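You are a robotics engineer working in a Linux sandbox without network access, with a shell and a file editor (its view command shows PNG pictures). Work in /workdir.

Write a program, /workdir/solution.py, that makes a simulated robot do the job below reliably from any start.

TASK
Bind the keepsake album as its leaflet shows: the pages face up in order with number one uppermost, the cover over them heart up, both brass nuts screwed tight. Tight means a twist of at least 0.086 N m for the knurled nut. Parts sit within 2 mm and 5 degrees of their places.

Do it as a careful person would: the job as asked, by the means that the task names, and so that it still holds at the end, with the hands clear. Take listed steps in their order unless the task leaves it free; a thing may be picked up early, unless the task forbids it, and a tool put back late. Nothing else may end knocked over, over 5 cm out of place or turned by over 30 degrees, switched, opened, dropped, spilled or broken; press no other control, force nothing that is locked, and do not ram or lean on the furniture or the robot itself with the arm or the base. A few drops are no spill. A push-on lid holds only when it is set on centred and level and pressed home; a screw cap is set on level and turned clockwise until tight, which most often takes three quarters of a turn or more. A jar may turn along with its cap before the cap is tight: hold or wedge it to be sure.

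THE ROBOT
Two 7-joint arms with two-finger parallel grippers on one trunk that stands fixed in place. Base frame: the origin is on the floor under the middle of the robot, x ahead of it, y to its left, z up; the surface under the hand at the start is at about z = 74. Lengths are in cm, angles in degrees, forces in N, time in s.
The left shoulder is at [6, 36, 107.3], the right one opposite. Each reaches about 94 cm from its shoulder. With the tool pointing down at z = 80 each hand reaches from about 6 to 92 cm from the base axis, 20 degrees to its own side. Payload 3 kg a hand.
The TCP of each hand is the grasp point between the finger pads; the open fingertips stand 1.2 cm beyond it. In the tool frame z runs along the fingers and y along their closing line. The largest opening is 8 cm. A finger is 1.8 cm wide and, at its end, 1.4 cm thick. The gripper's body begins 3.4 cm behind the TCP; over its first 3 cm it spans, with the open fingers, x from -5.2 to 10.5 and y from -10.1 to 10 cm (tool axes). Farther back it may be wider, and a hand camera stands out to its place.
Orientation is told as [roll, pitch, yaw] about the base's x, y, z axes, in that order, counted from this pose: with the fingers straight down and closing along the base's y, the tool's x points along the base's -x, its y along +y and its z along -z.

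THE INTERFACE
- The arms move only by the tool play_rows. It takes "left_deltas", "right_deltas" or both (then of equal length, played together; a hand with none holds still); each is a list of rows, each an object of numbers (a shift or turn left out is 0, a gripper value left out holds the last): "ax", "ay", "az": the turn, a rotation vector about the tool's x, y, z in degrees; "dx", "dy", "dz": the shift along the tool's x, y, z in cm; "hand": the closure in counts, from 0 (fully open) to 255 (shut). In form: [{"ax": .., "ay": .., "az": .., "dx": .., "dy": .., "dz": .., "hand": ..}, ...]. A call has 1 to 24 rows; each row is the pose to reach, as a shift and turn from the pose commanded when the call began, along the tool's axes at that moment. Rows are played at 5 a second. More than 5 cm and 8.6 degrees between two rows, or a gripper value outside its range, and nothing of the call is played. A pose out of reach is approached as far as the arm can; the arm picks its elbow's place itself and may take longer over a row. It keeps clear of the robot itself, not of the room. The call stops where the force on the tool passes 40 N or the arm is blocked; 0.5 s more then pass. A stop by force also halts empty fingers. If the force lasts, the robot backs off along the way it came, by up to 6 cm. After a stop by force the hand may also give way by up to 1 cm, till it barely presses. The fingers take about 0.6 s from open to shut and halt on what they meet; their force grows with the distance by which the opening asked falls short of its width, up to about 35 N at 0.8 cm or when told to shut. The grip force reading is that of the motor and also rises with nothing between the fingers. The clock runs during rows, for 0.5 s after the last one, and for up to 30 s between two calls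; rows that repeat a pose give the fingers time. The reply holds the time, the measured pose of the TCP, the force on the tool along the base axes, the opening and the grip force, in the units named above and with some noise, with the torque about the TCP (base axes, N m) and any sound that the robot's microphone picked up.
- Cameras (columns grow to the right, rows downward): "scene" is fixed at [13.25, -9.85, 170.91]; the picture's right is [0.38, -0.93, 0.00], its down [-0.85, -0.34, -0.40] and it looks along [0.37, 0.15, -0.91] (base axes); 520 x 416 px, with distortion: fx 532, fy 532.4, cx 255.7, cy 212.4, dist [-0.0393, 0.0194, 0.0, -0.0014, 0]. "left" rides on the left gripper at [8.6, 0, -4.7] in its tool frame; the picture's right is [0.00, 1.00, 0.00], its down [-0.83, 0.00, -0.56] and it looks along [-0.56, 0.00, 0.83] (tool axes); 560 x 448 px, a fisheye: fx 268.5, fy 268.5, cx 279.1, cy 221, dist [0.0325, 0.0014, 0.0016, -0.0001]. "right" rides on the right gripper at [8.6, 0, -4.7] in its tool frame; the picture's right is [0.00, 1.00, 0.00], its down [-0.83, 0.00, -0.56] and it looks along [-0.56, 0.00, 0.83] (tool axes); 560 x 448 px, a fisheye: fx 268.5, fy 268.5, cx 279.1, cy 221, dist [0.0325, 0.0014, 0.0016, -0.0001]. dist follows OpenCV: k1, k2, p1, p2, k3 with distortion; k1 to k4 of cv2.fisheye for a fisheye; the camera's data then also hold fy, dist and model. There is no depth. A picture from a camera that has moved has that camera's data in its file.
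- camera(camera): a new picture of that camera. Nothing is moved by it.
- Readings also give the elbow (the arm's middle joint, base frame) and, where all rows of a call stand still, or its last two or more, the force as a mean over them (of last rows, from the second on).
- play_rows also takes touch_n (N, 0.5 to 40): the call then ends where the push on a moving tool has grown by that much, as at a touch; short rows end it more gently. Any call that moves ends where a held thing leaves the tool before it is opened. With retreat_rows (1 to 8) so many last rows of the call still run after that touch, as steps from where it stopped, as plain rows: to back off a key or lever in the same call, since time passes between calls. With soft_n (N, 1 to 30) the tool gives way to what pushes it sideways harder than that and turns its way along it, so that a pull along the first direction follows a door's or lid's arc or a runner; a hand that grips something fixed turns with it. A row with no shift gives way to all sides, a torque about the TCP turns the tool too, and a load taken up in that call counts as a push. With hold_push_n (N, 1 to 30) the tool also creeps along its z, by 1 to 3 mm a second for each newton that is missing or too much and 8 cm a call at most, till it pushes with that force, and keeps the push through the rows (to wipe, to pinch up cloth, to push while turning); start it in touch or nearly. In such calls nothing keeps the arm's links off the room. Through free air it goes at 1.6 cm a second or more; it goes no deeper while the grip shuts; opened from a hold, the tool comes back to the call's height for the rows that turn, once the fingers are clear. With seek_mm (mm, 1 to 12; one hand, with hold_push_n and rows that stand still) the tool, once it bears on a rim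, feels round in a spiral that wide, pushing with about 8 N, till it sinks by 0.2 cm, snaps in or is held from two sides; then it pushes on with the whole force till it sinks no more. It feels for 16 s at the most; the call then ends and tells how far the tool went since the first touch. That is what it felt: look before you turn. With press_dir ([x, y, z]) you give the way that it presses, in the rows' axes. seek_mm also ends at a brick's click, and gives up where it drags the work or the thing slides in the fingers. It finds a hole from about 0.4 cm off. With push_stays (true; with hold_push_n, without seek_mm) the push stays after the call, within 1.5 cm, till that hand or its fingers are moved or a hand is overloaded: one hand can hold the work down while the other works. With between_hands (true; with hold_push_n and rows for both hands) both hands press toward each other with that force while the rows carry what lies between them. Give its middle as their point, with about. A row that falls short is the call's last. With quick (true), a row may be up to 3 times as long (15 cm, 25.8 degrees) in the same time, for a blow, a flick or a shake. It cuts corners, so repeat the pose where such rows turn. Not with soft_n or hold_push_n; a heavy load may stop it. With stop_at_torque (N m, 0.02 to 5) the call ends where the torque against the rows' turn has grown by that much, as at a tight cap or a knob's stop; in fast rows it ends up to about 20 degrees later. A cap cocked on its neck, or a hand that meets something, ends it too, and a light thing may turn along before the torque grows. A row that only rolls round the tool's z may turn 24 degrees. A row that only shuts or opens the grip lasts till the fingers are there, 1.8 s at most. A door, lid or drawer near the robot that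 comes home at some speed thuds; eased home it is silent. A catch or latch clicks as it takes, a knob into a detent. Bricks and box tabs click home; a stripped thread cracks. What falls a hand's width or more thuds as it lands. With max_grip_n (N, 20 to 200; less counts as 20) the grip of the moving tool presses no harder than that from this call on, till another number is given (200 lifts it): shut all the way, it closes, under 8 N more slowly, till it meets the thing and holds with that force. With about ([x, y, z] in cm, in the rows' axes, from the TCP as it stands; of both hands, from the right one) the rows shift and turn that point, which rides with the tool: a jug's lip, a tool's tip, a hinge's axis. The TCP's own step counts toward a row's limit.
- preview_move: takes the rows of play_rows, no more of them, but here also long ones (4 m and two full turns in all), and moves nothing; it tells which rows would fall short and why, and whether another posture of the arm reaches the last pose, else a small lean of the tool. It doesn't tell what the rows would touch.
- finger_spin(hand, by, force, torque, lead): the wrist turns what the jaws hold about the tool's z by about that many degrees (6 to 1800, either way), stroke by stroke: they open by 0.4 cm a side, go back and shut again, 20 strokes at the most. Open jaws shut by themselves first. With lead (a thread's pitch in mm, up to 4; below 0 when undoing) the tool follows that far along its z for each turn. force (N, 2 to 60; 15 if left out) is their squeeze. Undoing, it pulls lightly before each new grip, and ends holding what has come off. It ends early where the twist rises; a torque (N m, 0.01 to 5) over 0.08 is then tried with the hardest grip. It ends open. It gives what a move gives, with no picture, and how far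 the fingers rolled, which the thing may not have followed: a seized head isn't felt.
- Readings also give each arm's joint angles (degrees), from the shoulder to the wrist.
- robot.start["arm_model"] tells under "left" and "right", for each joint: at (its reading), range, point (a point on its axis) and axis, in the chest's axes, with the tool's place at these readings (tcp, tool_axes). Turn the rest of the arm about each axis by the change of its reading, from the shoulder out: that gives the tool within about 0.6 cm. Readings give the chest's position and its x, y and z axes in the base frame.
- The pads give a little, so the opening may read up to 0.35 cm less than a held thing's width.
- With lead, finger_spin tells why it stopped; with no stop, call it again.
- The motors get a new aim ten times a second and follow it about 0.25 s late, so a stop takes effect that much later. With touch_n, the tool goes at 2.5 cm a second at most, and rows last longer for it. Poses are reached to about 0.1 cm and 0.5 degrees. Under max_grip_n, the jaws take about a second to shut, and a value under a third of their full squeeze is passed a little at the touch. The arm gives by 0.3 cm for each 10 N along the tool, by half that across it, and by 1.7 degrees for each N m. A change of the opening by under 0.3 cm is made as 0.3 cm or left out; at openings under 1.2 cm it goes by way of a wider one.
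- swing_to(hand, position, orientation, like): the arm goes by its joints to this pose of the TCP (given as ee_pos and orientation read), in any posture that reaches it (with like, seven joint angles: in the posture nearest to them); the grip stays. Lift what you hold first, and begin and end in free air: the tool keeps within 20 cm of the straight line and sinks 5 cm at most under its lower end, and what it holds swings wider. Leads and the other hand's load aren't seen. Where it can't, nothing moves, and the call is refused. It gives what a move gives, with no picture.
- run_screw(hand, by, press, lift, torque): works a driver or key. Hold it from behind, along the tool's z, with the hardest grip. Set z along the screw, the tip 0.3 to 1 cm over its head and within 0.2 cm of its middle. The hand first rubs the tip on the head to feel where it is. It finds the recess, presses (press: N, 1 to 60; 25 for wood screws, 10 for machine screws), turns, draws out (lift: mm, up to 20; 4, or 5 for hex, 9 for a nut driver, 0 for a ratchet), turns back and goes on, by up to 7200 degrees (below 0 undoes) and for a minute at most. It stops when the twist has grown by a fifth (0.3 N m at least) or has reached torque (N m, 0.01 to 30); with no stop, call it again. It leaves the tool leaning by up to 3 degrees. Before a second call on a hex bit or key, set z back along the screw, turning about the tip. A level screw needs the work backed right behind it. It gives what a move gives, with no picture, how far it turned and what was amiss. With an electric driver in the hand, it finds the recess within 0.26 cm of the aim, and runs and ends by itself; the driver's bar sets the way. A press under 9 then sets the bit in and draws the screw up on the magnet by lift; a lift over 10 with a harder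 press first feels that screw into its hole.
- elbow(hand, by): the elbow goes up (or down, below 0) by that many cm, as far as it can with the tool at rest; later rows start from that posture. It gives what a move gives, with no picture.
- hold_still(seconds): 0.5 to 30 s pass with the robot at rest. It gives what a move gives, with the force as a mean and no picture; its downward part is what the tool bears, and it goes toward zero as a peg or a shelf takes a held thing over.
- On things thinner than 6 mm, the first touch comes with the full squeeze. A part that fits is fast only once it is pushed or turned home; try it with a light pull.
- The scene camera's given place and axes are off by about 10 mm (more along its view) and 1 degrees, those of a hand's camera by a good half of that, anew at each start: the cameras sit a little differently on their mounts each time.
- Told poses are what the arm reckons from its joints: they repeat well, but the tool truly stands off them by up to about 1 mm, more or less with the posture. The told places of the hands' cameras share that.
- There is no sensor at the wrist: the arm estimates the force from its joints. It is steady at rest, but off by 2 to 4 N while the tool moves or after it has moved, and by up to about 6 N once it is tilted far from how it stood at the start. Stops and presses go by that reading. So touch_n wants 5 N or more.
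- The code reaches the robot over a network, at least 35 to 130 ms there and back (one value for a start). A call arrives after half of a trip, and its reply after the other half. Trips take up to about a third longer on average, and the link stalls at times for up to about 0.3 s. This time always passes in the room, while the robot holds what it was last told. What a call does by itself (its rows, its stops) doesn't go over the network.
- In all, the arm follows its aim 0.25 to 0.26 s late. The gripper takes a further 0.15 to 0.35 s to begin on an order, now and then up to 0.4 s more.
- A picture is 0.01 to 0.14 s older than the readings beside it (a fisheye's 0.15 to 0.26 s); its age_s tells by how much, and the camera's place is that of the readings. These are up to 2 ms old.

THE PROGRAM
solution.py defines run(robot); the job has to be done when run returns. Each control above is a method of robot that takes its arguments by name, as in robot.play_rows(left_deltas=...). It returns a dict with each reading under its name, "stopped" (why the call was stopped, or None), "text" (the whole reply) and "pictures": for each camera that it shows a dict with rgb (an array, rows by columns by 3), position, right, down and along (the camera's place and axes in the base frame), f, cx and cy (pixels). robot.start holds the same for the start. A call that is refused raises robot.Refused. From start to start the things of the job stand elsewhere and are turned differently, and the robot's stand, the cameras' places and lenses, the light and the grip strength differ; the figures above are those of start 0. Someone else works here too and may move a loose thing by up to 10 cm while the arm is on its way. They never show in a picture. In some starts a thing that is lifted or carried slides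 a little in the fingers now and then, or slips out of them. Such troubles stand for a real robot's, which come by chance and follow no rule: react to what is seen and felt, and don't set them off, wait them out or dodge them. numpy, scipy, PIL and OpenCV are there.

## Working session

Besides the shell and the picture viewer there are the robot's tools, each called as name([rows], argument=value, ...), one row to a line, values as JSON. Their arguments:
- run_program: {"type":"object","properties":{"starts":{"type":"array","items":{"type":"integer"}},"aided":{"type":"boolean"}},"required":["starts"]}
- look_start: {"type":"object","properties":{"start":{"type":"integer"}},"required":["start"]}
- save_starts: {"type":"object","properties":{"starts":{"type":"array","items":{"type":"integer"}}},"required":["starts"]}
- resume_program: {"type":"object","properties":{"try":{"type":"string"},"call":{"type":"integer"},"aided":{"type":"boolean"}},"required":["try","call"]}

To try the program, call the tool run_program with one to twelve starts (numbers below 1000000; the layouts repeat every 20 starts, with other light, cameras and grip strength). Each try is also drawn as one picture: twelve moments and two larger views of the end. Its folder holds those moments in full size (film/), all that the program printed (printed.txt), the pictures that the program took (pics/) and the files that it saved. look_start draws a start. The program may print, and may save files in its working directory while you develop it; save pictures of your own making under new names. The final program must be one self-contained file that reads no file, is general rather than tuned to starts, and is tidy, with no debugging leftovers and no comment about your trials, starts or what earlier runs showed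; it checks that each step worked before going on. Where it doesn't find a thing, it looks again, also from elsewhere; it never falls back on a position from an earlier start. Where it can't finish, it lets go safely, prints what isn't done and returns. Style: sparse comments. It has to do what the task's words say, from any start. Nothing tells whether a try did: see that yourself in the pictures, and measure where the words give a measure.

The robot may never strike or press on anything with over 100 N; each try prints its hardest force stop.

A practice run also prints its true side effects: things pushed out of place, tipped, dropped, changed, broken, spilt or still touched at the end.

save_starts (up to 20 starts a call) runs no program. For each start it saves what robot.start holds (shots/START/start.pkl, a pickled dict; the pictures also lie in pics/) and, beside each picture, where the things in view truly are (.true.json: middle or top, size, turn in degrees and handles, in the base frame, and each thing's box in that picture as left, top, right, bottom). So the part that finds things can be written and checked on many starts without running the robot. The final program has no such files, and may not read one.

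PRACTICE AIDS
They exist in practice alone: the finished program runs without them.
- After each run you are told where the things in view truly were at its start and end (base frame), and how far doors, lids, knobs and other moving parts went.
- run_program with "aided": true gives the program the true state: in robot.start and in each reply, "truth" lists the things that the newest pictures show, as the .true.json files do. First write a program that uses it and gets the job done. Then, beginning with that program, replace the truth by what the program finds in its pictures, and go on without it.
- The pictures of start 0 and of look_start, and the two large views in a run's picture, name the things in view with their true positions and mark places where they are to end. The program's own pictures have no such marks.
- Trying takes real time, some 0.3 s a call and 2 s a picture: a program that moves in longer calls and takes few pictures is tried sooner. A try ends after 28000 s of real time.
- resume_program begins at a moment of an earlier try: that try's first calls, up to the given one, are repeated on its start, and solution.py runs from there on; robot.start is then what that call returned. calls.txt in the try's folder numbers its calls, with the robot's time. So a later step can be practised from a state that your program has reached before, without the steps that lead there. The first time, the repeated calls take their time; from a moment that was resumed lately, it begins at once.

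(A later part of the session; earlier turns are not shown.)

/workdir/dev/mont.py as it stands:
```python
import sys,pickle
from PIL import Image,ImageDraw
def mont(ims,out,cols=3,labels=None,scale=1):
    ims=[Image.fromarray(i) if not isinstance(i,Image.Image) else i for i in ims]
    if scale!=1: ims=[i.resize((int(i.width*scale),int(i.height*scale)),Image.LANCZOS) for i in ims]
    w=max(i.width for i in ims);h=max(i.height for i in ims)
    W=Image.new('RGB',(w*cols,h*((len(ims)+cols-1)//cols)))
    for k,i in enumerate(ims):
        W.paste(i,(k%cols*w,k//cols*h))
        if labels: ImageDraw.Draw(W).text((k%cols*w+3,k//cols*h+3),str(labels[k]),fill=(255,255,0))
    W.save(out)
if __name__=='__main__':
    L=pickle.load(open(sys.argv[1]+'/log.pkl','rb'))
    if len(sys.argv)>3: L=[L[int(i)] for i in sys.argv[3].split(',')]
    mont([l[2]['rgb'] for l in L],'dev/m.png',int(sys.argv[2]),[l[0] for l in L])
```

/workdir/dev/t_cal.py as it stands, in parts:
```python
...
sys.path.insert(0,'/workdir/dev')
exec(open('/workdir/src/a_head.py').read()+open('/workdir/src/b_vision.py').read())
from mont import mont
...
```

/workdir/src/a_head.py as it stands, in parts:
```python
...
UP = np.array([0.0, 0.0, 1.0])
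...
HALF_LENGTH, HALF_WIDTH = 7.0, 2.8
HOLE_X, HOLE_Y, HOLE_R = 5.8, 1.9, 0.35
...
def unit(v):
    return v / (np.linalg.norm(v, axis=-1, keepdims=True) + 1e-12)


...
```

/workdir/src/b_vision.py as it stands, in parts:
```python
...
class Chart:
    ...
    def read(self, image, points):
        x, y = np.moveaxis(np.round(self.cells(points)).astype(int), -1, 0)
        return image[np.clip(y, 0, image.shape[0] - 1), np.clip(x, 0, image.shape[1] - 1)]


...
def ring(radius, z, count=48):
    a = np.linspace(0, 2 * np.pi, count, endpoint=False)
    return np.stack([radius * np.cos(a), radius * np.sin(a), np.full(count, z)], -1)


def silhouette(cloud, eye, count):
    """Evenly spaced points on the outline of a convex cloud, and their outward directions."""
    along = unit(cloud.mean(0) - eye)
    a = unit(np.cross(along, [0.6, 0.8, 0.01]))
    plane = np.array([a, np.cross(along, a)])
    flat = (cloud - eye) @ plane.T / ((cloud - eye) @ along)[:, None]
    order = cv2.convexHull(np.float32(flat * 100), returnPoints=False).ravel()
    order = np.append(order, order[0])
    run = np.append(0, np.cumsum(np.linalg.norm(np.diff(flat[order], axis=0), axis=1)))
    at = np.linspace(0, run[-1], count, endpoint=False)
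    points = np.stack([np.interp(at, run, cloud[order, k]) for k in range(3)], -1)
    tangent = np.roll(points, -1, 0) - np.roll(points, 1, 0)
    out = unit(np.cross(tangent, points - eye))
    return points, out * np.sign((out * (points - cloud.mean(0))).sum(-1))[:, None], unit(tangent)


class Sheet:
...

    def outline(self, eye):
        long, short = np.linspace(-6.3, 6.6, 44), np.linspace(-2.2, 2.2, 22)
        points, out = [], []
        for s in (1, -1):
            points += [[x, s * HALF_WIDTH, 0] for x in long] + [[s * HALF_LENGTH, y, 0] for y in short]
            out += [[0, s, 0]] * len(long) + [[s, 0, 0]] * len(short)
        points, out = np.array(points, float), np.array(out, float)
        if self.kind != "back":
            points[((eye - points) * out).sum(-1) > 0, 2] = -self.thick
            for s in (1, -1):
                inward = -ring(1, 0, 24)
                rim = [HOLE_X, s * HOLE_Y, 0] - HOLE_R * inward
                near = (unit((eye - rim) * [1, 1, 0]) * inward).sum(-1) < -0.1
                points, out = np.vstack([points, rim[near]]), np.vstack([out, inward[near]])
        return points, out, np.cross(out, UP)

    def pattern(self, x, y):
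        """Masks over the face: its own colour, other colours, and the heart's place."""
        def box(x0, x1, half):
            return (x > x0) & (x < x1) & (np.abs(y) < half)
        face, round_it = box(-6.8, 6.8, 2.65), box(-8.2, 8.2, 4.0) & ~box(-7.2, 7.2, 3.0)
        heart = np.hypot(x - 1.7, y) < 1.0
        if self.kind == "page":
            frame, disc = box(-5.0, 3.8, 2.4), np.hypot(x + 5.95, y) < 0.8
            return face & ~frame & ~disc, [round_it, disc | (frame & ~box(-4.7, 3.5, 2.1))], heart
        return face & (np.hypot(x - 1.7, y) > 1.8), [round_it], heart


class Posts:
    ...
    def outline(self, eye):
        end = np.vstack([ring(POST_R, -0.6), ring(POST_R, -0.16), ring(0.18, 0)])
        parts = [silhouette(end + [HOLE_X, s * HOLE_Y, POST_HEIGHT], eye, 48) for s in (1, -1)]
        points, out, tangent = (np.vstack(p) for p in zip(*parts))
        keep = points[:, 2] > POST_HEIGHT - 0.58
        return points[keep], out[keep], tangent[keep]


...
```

View /workdir/dev/m.png

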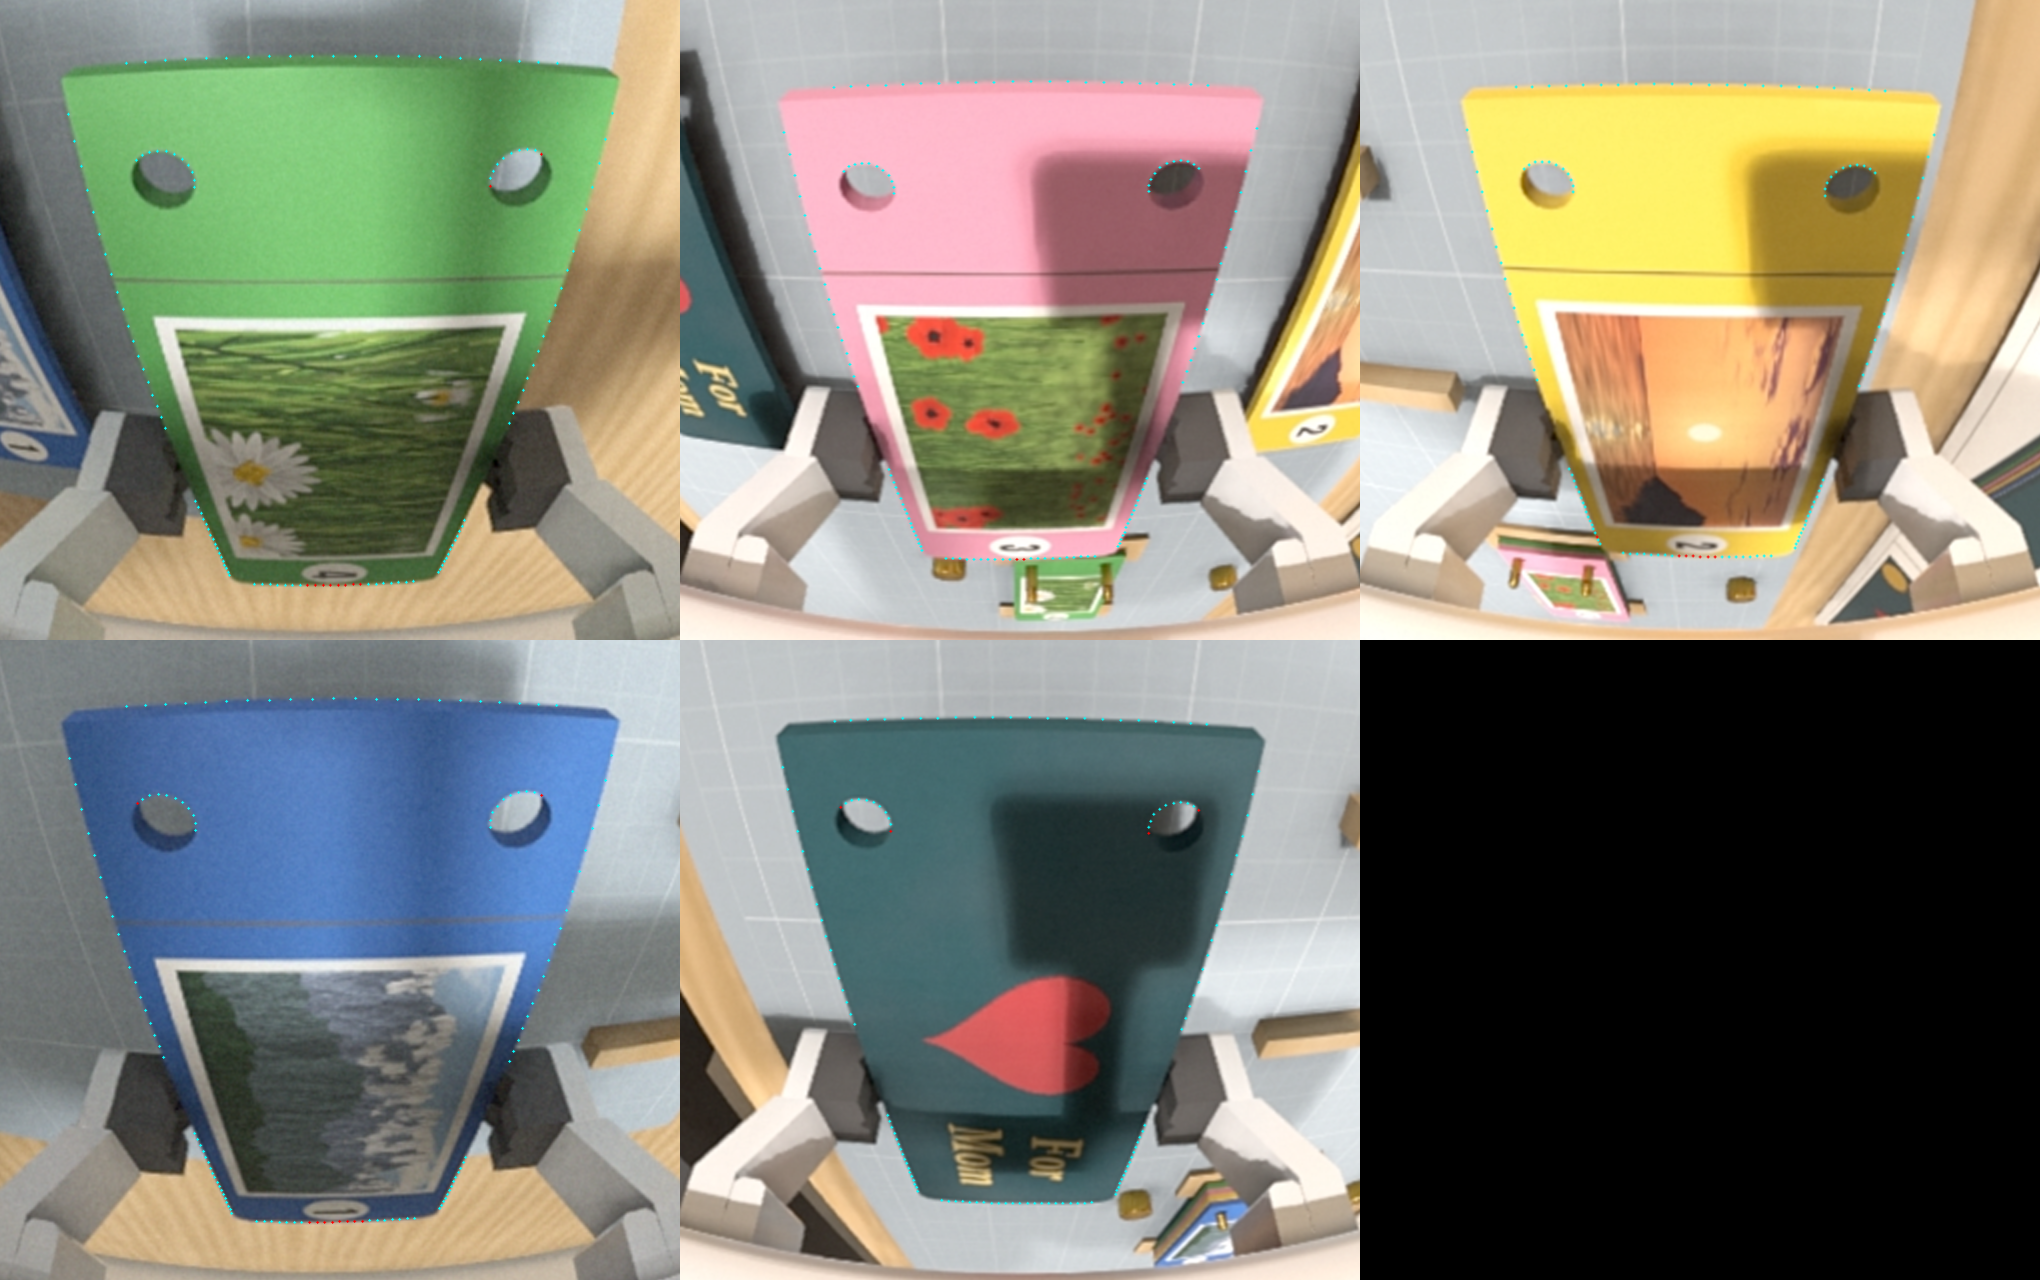

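```bash
cd /workdir; python3 - <<'E'
s=open('src/b_vision.py').read()
a=s.index("    def outline(self, eye):\n        long");b=s.index("    def pattern")
s=s[:a]+'''    def outline(self, eye):
        points, out = rectangle(-HALF_LENGTH, HALF_LENGTH, HALF_WIDTH, 0.55)
        if self.kind == "back":
            return points, out, np.cross(out, UP)
        # Where the side shows, its lower edge is the outline; a sliver of side blurs the edge.
        sight = eye - points
        side = (sight * out).sum(-1) * self.thick / (sight ** 2).sum(-1)
        points[side > 0, 2] = -self.thick
        if self.kind == "page":
            clear = (side < 0.001) | (side > 0.013)
            frame, away = rectangle(-4.8, 3.8, 2.4, 0.3)
            points, out = np.vstack([points[clear], frame + 0.02 * UP]), np.vstack([out[clear], -away])
        for s in (1, -1):
            inward = -ring(1, 0, 24)
            rim = [HOLE_X, s * HOLE_Y, 0] - HOLE_R * inward
            near = (unit((eye - rim) * [1, 1, 0]) * inward).sum(-1) < -0.3
            points, out = np.vstack([points, rim[near]]), np.vstack([out, inward[near]])
        return points, out, np.cross(out, UP)

'''+s[b:]
s=s.replace('''def silhouette(''','''def rectangle(x0, x1, half, corner):
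    """Points on a rectangle's sides, short of the corners, and their outward directions."""
    long, short = np.arange(x0 + corner, x1 - corner, 0.3), np.linspace(corner - half, half - corner, 22)
    points, out = [], []
    for s, end in ((1, x1), (-1, x0)):
        points += [[x, s * half, 0] for x in long] + [[end, y, 0] for y in short]
        out += [[0, s, 0]] * len(long) + [[s, 0, 0]] * len(short)
    return np.array(points, float), np.array(out, float)


def silhouette(''')
open('src/b_vision.py','w').write(s)
E
python3 dev/t_cal.py | cut -c1-130 | grep -v "page four"
```

```text
    [0.95, 1.0, 0.98, 0.99, 1.0, 1.0, 0.79]
    [ 0.03  -0.17  -0.16  -0.379 -0.337  0.163] 0.027436974190628658
    [ 0.037 -0.074 -0.178 -0.129 -0.263 -0.694] 0.9442970822281167 [47.669 19.395 76.283] [47.7, 19.4, 76.1] [0.255 0.402 0.714] 2
    [[ 0.002  0.011 -0.002 -0.006  0.007 -0.004 -0.052]
 [ 0.039 -0.022 -0.008 -0.002 -0.001  0.009  0.025]
 [-0.04   0.023  0.038 -0.004 -0.006  0.021  0.004]]
    [0.95, 1.0, 0.99, 0.98, 0.99, 0.98, 0.97]
    [ 0.345 -0.463 -0.313 -0.1    0.717 -0.894] 0.014960226436523342
    [ 0.284 -0.459 -0.282 -0.001  0.924 -1.25 ] 0.9791395045632334 [ 47.641 -30.591  76.133] [47.7, -30.6, 76.1] [-0.054 -0.281  0
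    [[-0.002  0.014 -0.004  0.03  -0.001 -0.005  0.001]
 [ 0.005 -0.011 -0.003  0.01   0.008 -0.022  0.01 ]
 [-0.022  0.025  0.01  -0.038 -0.001  0.005  0.002]]
    [1.0, 0.99, 0.98, 0.97, 1.0, 1.0, 0.78]
    [-0.722  0.507  0.819  0.035 -0.535 -0.763] 0.014529523180982953
    [-0.786  0.533  0.828  0.125 -0.274 -1.151] 0.948905109489051 [52.676 19.366 76.232] [52.7, 19.4, 76.1] [0.142 0.177 0.971] 2.
    [[ 0.016  0.005  0.006 -0.     0.011 -0.005 -0.006]
 [ 0.018 -0.011  0.009 -0.008 -0.003 -0.005  0.007]
 [ 0.029  0.017 -0.001 -0.008 -0.001  0.018 -0.036]]
    [0.99, 1.0, 1.0, 0.98, 1.0, 0.99, 0.99]
    [-0.386  0.099 -0.421 -0.298  0.235 -0.399] 0.016423330863816907
    [-0.395  0.087 -0.387 -0.268  0.257 -0.361] 0.9921517331589274 [ 52.608 -30.639  76.134] [52.7, -30.6, 76.1] [0.074 0.058 0.34
    [[ 0.003  0.035 -0.001  0.031 -0.009 -0.004  0.003]
 [-0.009  0.006  0.007  0.009  0.001 -0.018  0.014]
 [ 0.008 -0.042 -0.001 -0.03  -0.011 -0.007  0.026]]
    [0.83, 0.86, 0.87, 0.9, 0.9, 0.94, 0.63]
    [ 0.328 -0.057 -1.092 -0.611  0.915 -0.771] 0.018061254017145763
    [ 0.266 -0.101 -1.062 -0.678  1.128 -1.017] 0.8544010589013898 [47.692 29.364 76.256] [47.7, 29.4, 76.1] [-0.025 -0.211  0.619
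    [[ 0.015  0.025 -0.016  0.003  0.024 -0.002  0.028]
 [-0.002  0.008 -0.009  0.001 -0.002  0.006  0.013]
 [-0.012  0.011  0.024  0.021 -0.024  0.011 -0.032]]
    [1.0, 1.0, 1.0, 0.97, 1.0, 0.97, 0.97]
    [-0.345  0.274 -0.258  0.044  0.031  0.508] 0.019757721340531765
    [-0.304  0.297 -0.239  0.142 -0.143  0.415] 0.9895424836601308 [ 47.685 -20.603  76.318] [47.7, -20.6, 76.1] [-0.194  0.008 -0
    [[-0.002 -0.002  0.004  0.039 -0.002  0.01  -0.006]
 [ 0.027  0.004 -0.002 -0.011 -0.005  0.002  0.029]
 [-0.023 -0.005 -0.046 -0.035  0.002  0.015  0.037]]
    [0.85, 0.89, 0.88, 0.91, 0.92, 0.95, 0.63]
    [ 0.175  0.313 -1.169  0.172  0.374  0.595] 0.018497897288452202
    [ 0.158  0.335 -1.169  0.231  0.438  0.443] 0.8609271523178808 [47.699 24.394 76.275] [47.7, 24.4, 76.1] [0.22  0.268 0.321] 2
    [[-0.017 -0.009  0.02  -0.002  0.022 -0.008  0.005]
 [ 0.01   0.007 -0.017  0.01  -0.015  0.002  0.002]
 [-0.028  0.018  0.015  0.017 -0.019  0.009 -0.049]]
    [0.96, 0.99, 1.0, 0.96, 0.99, 0.98, 0.96]
    [ 0.08  -0.787  0.345 -0.032 -0.123 -0.074] 0.013461649866828804
    [ 0.052 -0.77   0.355  0.078 -0.06  -0.172] 0.9769082745349583 [ 47.711 -25.576  76.201] [47.7, -25.6, 76.1] [-0.049 -0.098  0
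    [[-0.006  0.007  0.008  0.023 -0.003  0.004 -0.001]
 [ 0.008 -0.002 -0.015 -0.009  0.012  0.009  0.01 ]
 [-0.013 -0.008 -0.013 -0.012 -0.001  0.027  0.004]]
```

```bash
cd /workdir && ls -R . | grep -v shots | head -80 && cat src/a_head.py src/b_vision.py
```

```text
.:
dev
pics
runs
solution.py
src
start0

./dev:
cam0.py
lay.py
leaf.png
lib0.py
m.png
m2.png
mont.py
scenes0.png
scenes1.png
t_cal.py
t_frame.py

./pics:

./runs:
002_start0
003_start2
004_start2
005_start11
005_start12
005_start17
005_start6

./runs/002_start0:
calls.txt
film
film.png
log.pkl
pics
printed.txt
solution.py

./runs/002_start0/film:
00_0s.png
01_6s.png
02_6s.png
03_11s.png
04_17s.png
05_23s.png
06_23s.png
07_29s.png
08_35s.png
09_39s.png
10_39s.png
11_39s.png

./runs/002_start0/pics:
000_left.json
000_left.png
000_right.json
000_right.png
000_scene.json
000_scene.png
002_left.json
002_left.png
004_left.json
004_left.png
007_left.json
007_left.png
010_left.json
010_left.png
012_left.json
012_left.png
015_left.json
015_left.png
019_left.json
019_left.png
021_left.json
021_left.png
025_left.json
025_left.png
"""Binds the keepsake album: four pages and the cover onto the posts, then both nuts.

Lengths are in cm and angles in degrees.
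"""
from collections import namedtuple

import cv2
import numpy as np
from scipy.ndimage import gaussian_filter1d
from scipy.optimize import least_squares
from scipy.spatial.transform import Rotation

HANDS = ("left", "right")
UP = np.array([0.0, 0.0, 1.0])
FLIP = np.diag([1.0, -1.0, -1.0])

TABLE_GUESS = 74.0
MAT_THICK, RISER = 0.9, 1.0
HALF_LENGTH, HALF_WIDTH = 7.0, 2.8
HOLE_X, HOLE_Y, HOLE_R = 5.8, 1.9, 0.35
BACK_THICK, PAGE_THICK, COVER_THICK = 0.5, 0.32, 0.4
POST_R, POST_HEIGHT = 0.3, 2.3
NUT_R, NUT_HEIGHT, PITCH = 0.9, 1.3, 0.1
TIP = 1.2

# Colours are log(R/G), log(B/G), counted from those of the mat.
TEAL, RED, WOOD = (-0.35, 0.03), (1.15, 0.0), (0.27, -0.41)


class Trouble(Exception):
    pass


def unit(v):
    return v / (np.linalg.norm(v, axis=-1, keepdims=True) + 1e-12)


def turn(vector):
    return Rotation.from_rotvec(vector, degrees=True).as_matrix()


def rotvec(matrix):
    return Rotation.from_matrix(matrix).as_rotvec(degrees=True)


def angle_between(a, b):
    return np.degrees(np.arccos(np.clip(unit(a) @ unit(b), -1, 1)))


def heading(v):
    return np.degrees(np.arctan2(v[1], v[0]))


def wrap(angle):
    return (angle + 180) % 360 - 180


def tool_axes(yaw, pitch=0.0, roll=0.0):
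    return Rotation.from_euler("xyz", [roll, pitch, yaw], degrees=True).as_matrix() @ np.diag([-1.0, 1.0, -1.0])


class Pose(namedtuple("Pose", "R p")):
    def __call__(self, points):
        return np.asarray(points, float) @ self.R.T + self.p

    def __matmul__(self, other):
        return Pose(self.R @ other.R, self(other.p))

    def inverse(self):
        return Pose(self.R.T, -self.R.T @ self.p)

    def shifted(self, by):
        return Pose(self.R, self.p + by)

    def nudged(self, step):
        return Pose(self.R @ turn(step[3:]), self(step[:3]))

    def at_height(self, z):
        return Pose(self.R, np.array([self.p[0], self.p[1], z]))

    @property
    def tilt(self):
        return angle_between(self.R[:, 2], UP)


def level_pose(x, y, z, yaw=0.0):
    return Pose(turn(UP * yaw), np.array([x, y, z], float))


# ---------------------------------------------------------------- pictures

class Mount:
    """What is learned about one hand camera: its true seat and its colour cast."""

    def __init__(self):
        self.offset = np.zeros(6)
        self.cast = np.zeros(2, np.float32)


class View:
    def __init__(self, picture, mount, tool, opening):
        self.mount, self.tool, self.opening = mount, tool, opening
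        self.rgb = np.asarray(picture["rgb"], np.float32)
        axes = np.array([picture[k] for k in ("right", "down", "along")], float).T
        self.told = Pose(Rotation.from_matrix(axes).as_matrix(), np.array(picture["position"], float))
        self.focal = np.array([picture["f"], picture.get("fy", picture["f"])])
        self.centre = np.array([picture["cx"], picture["cy"]])
        self.dist = picture["dist"]
        logs = np.log(cv2.GaussianBlur(self.rgb, (0, 0), 0.7) + 8)
        self.tint = logs[..., [0, 2]] - logs[..., [1]]
        self.light = logs.mean(-1)

    @property
    def camera(self):
        return self.told.nudged(self.mount.offset)

    @property
    def colour(self):
        return self.tint - self.mount.cast

    def project(self, points):
        c = self.camera.inverse()(points)
        r = np.hypot(c[..., 0], c[..., 1]) + 1e-9
        t = np.arctan2(r, c[..., 2])
        t = t * np.polyval([*self.dist[3::-1], 1], t * t)
        return self.centre + self.focal * c[..., :2] * (t / r)[..., None]

    def sees(self, points):
        """Which points lie in the picture and not behind the gripper."""
        uv = self.project(points)
        size = np.array(self.rgb.shape[1::-1])
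        inside = ((uv > 3) & (uv < size - 4)).all(-1) & (np.linalg.norm(uv - size / 2, axis=-1) < 0.505 * size[0])
        back = self.tool.inverse()
        eye, q = back(self.camera.p), back(points)
        along = eye[0] / np.maximum(eye[0] - q[..., 0], 1e-3)
        y, z = np.moveaxis(eye[1:] + (q[..., 1:] - eye[1:]) * along[..., None], -1, 0)
        side = np.abs(y) - self.opening / 2
        finger = (z < 2.1) & (side > -0.5) & (side < 2.2 + np.clip(1.2 - z, 0, 2)) & (along < 1.15)
        return inside & ~finger & (z > -2.2)

    def sample(self, image, uv):
        uv = uv.astype(np.float32)
        return cv2.remap(image, uv[..., 0], uv[..., 1], cv2.INTER_LINEAR, borderMode=cv2.BORDER_REPLICATE)


def likeness(colour, wanted, spread=(0.16, 0.16)):
    return np.exp(-0.5 * (((colour - np.float32(wanted)) / np.float32(spread)) ** 2).sum(-1))


def ramp(value, zero, one):
    return np.clip((value - zero) / (one - zero), 0, 1)


def is_brass(c):
    return ramp(c[..., 1], -0.55, -0.9) * ramp(c[..., 0], -0.05, 0.1) * ramp(c[..., 0], 0.95, 0.75)


def is_mat(c):
    return likeness(c, (0, 0), (0.09, 0.11))


def is_green(c):
    return ramp(c[..., 0], -0.15, -0.35) * ramp(c[..., 1], -0.15, -0.4)


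def is_pink(c):
    return ramp(c[..., 0], 0.12, 0.3) * ramp(c[..., 1], -0.15, 0.0) * ramp(c[..., 0], 0.95, 0.75)


def is_yellow(c):
    return ramp(c[..., 0] * 0.8 + c[..., 1], -0.25, -0.45) * ramp(c[..., 0], -0.2, -0.05) * ramp(c[..., 0], 0.5, 0.35)


def is_blue(c):
    return ramp(c[..., 1], 0.15, 0.33) * ramp(c[..., 0], 0.0, -0.12)


def is_teal(c):
    return ramp(c[..., 0], -0.1, -0.25) * ramp(np.abs(c[..., 1] - 0.03), 0.27, 0.14)


class Chart:
    """A level grid over the table, onto which pictures are laid."""

    def __init__(self, centre, half, z, scale):
        self.scale = scale
        self.corner = np.array(centre[:2], float) - half
        nx, ny = (np.broadcast_to(half, 2) * 2 * scale).astype(int)
        x, y = np.meshgrid(np.arange(nx) / scale, np.arange(ny) / scale)
        self.points = np.stack([x + self.corner[0], y + self.corner[1], np.full(x.shape, z)], -1)

    def lay(self, view):
        """The view's colours on the grid, and where they count."""
        steep = unit(view.camera.p - self.points)[..., 2] > 0.45
        return view.sample(view.colour, view.project(self.points)), view.sees(self.points) & steep

    def cells(self, points):
        return (np.asarray(points)[..., :2] - self.corner) * self.scale

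    def read(self, image, points):
        x, y = np.moveaxis(np.round(self.cells(points)).astype(int), -1, 0)
        return image[np.clip(y, 0, image.shape[0] - 1), np.clip(x, 0, image.shape[1] - 1)]


def learn_cast(view, chart):
    """The mat is the commonest smooth, bright, bluish-grey colour on the table."""
    uv = view.project(chart.points)
    tint, light = view.sample(view.tint, uv), view.sample(view.light, uv)
    good = chart.lay(view)[1] & (light > 4.2) & (light < 5.45)
    tint = tint[good]
    warmth = tint[:, 0] - tint[:, 1]
    tint = tint[warmth < np.percentile(warmth, 90) - 0.35] if np.ptp(np.percentile(warmth, [30, 90])) > 0.4 else tint
    cast = np.median(tint, 0)
    for _ in range(4):
        cast = np.median(tint[np.linalg.norm(tint - cast, axis=1) < 0.1], 0)
    view.mount.cast = cast.astype(np.float32)


# ---------------------------------------------------------------- shapes

def ring(radius, z, count=48):
    a = np.linspace(0, 2 * np.pi, count, endpoint=False)
    return np.stack([radius * np.cos(a), radius * np.sin(a), np.full(count, z)], -1)


def rectangle(x0, x1, half, corner):
    """Points on a rectangle's sides, short of the corners, and their outward directions."""
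    long, short = np.arange(x0 + corner, x1 - corner, 0.3), np.linspace(corner - half, half - corner, 22)
    points, out = [], []
    for s, end in ((1, x1), (-1, x0)):
        points += [[x, s * half, 0] for x in long] + [[end, y, 0] for y in short]
        out += [[0, s, 0]] * len(long) + [[s, 0, 0]] * len(short)
    return np.array(points, float), np.array(out, float)


def silhouette(cloud, eye, count):
    """Evenly spaced points on the outline of a convex cloud, and their outward directions."""
    along = unit(cloud.mean(0) - eye)
    a = unit(np.cross(along, [0.6, 0.8, 0.01]))
    plane = np.array([a, np.cross(along, a)])
    flat = (cloud - eye) @ plane.T / ((cloud - eye) @ along)[:, None]
    order = cv2.convexHull(np.float32(flat * 100), returnPoints=False).ravel()
    order = np.append(order, order[0])
    run = np.append(0, np.cumsum(np.linalg.norm(np.diff(flat[order], axis=0), axis=1)))
    at = np.linspace(0, run[-1], count, endpoint=False)
    points = np.stack([np.interp(at, run, cloud[order, k]) for k in range(3)], -1)
    tangent = np.roll(points, -1, 0) - np.roll(points, 1, 0)
    out = unit(np.cross(tangent, points - eye))
    return points, out * np.sign((out * (points - cloud.mean(0))).sum(-1))[:, None], unit(tangent)


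class Sheet:
    """A page or cover. Origin in the middle of its face, x toward the holes."""
    trust = 0.0

    def __init__(self, name, matches, thick, kind="page"):
        self.name, self.matches, self.thick, self.kind = name, matches, thick, kind

    def outline(self, eye):
        points, out = rectangle(-HALF_LENGTH, HALF_LENGTH, HALF_WIDTH, 0.55)
        if self.kind == "back":
            return points, out, np.cross(out, UP)
        # Where the side shows, its lower edge is the outline; a sliver of side blurs the edge.
        sight = eye - points
        side = (sight * out).sum(-1) * self.thick / (sight ** 2).sum(-1)
        points[side > 0, 2] = -self.thick
        if self.kind == "page":
            clear = (side < 0.001) | (side > 0.013)
            frame, away = rectangle(-4.8, 3.8, 2.4, 0.3)
            points, out = np.vstack([points[clear], frame + 0.02 * UP]), np.vstack([out[clear], -away])
        for s in (1, -1):
            inward = -ring(1, 0, 24)
            rim = [HOLE_X, s * HOLE_Y, 0] - HOLE_R * inward
            near = (unit((eye - rim) * [1, 1, 0]) * inward).sum(-1) < -0.3
            points, out = np.vstack([points, rim[near]]), np.vstack([out, inward[near]])
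        return points, out, np.cross(out, UP)

    def pattern(self, x, y):
        """Masks over the face: its own colour, other colours, and the heart's place."""
        def box(x0, x1, half):
            return (x > x0) & (x < x1) & (np.abs(y) < half)
        face, round_it = box(-6.8, 6.8, 2.65), box(-8.2, 8.2, 4.0) & ~box(-7.2, 7.2, 3.0)
        heart = np.hypot(x - 1.7, y) < 1.0
        if self.kind == "page":
            frame, disc = box(-5.0, 3.8, 2.4), np.hypot(x + 5.95, y) < 0.8
            return face & ~frame & ~disc, [round_it, disc | (frame & ~box(-4.7, 3.5, 2.1))], heart
        return face & (np.hypot(x - 1.7, y) > 1.8), [round_it], heart


class Posts:
    """The upper ends of both posts, in the frame of the back cover."""
    matches, trust = staticmethod(is_brass), 0.25

    def outline(self, eye):
        end = np.vstack([ring(POST_R, -0.6), ring(POST_R, -0.16), ring(0.18, 0)])
        parts = [silhouette(end + [HOLE_X, s * HOLE_Y, POST_HEIGHT], eye, 48) for s in (1, -1)]
        points, out, tangent = (np.vstack(p) for p in zip(*parts))
        keep = points[:, 2] > POST_HEIGHT - 0.58
        return points[keep], out[keep], tangent[keep]


class Nut:
    """Origin in the middle, z toward the closed end."""
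    matches, trust = staticmethod(is_brass), 0.05

    def outline(self, eye):
        half = NUT_HEIGHT / 2
        cloud = np.vstack([ring(r, s * z) for s in (1, -1) for r, z in ((NUT_R - 0.01, half - 0.05), (NUT_R - 0.06, half))])
        return silhouette(cloud, eye, 64)


SHEETS = [Sheet("page four", is_green, PAGE_THICK), Sheet("page three", is_pink, PAGE_THICK),
          Sheet("page two", is_yellow, PAGE_THICK), Sheet("page one", is_blue, PAGE_THICK),
          Sheet("the cover", is_teal, COVER_THICK, "cover")]
BACK, POSTS, NUT = Sheet("the back cover", is_teal, BACK_THICK, "back"), Posts(), Nut()


def search_sheet(sheet, view, chart, yaws):
    """The best level pose of a sheet on the chart, and its score (1 is a full match)."""
    colour, seen = chart.lay(view)
    own = np.float32((sheet.matches(colour) - 0.5) * seen)
    red = np.float32(ramp(colour[..., 0], 0.6, 0.9) * ramp(colour[..., 1], -0.4, -0.2) * seen)
    reach = int(9.2 * chart.scale)
    gx, gy = np.meshgrid(*[np.arange(-reach, reach + 1) / chart.scale] * 2)

    def mean(image, weights):
        return cv2.filter2D(image, -1, np.float32(weights), borderType=cv2.BORDER_CONSTANT)

    best = (-9, None)
    for yaw in yaws:
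        c, s = np.cos(np.radians(yaw)), np.sin(np.radians(yaw))
        face, others, heart = sheet.pattern(c * gx + s * gy, c * gy - s * gx)
        score = mean(own, face / face.sum() - sum(m / m.sum() for m in others) / len(others))
        if sheet.kind == "cover":
            score += 0.5 * (mean(red, heart / heart.sum()) - 1)
        elif sheet.kind == "back":
            score -= 3 * mean(red, (face | heart) / heart.sum())
        at = np.unravel_index(score.argmax(), score.shape)
        if score[at] > best[0]:
            best = (score[at], level_pose(*chart.points[at], yaw))
    return best


# ---------------------------------------------------------------- fitting outlines

Fit = namedtuple("Fit", "pose share")


def edge_profiles(shape, pose, view, reach):
    """How much of an edge there is along each outline point's normal, in half pixels."""
    points, out, tangent = shape.outline(pose.inverse()(view.camera.p))
    keep = view.sees(pose(points))
    if keep.sum() < 8:
        return None
    points, out, tangent = points[keep], out[keep], tangent[keep]
    uv = view.project(pose(points))
    along = unit(view.project(pose(points + 0.01 * tangent)) - uv)
    normal = along[:, ::-1] * [1, -1]
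    normal *= np.sign((normal * (view.project(pose(points + 0.01 * out)) - uv)).sum(-1))[:, None]
    steps = np.arange(-2 * reach - 6, 2 * reach + 7) / 2
    line = uv[:, None] + steps[None, :, None] * normal[:, None]
    rgb = np.mean([view.sample(view.rgb, line + k * along[:, None]) for k in (-1, 0, 1)], 0)
    own = np.mean([shape.matches(view.sample(view.colour, line + k * along[:, None])) for k in (-1, 0, 1)], 0)
    slope = np.linalg.norm(gaussian_filter1d(rgb, 1.4, axis=1, order=1), axis=-1)
    n = len(steps)
    step = sum(own[:, 6 - k:n - 6 - k] - own[:, 6 + k:n - 6 + k] for k in range(3, 7)) / 4
    contrast = slope[:, 6:-6] / (rgb[:, 6:-6].mean(-1) + 25)
    return points, uv, normal, slope, contrast * (np.clip(step, 0, 1) + shape.trust)


def find_edges(shape, pose, view, reach):
    found = edge_profiles(shape, pose, view, reach)
    if found is None:
        return None
    points, uv, normal, slope, score = found
    rows = np.arange(len(points))
    k = score.argmax(1)
    weight = ramp(score[rows, k], 0.003, 0.02)
    k = k + 6
    k = k - 2 + np.stack([slope[rows, k + d] for d in range(-2, 3)], -1).argmax(1)
    a, b, c = (slope[rows, k + d] for d in (-1, 0, 1))
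    part = np.clip(0.5 * (c - a) / np.maximum(2 * b - a - c, 1e-6), -1, 1)
    return points, uv + normal * ((k + part - 6) / 2 - reach)[:, None], normal, weight


def fit(shape, start, views, spread, reaches=(8, 5, 3, 2), mount=None):
    """Moves the shape (and the camera's seat, if given) till its outline lies on the views' edges.

    spread is the doubt about start, along and about the shape's own axes.
    """
    doubt = np.array([*spread, *([1.0] * 3 + [1.5] * 3 if mount else [])], float)
    x = np.append(np.zeros(6), mount.offset if mount else [])
    share = 0.0

    def misses(x, edges):
        if mount:
            mount.offset = x[6:]
        pose = start.nudged(x[:6])
        return np.concatenate([((v.project(pose(p)) - uv) * n).sum(-1) for v, (p, uv, n, _) in edges])

    for reach in reaches:
        edges = [(v, find_edges(shape, start.nudged(x[:6]), v, reach)) for v in views]
        edges = [e for e in edges if e[1] is not None]
        if not edges:
            return Fit(start, 0.0)
        weight = np.concatenate([e[3] for _, e in edges])
        for scale in (max(reach / 2, 0.8), max(reach / 4, 0.5), max(reach / 6, 0.5)):
            miss = misses(x, edges)
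            slopes = np.stack([(misses(x + 1e-4 * d, edges) - miss) / 1e-4 for d in np.eye(len(x))], -1)
            w = weight / (1 + (miss / scale) ** 2)
            x = x - np.linalg.solve(slopes.T @ (slopes * w[:, None]) + np.diag(doubt ** -2), slopes.T @ (w * miss) + x / doubt ** 2)
        share = float(np.mean((weight > 0.3) & (np.abs(misses(x, edges)) < 1.0)))
    return Fit(start.nudged(x[:6]), share)
```

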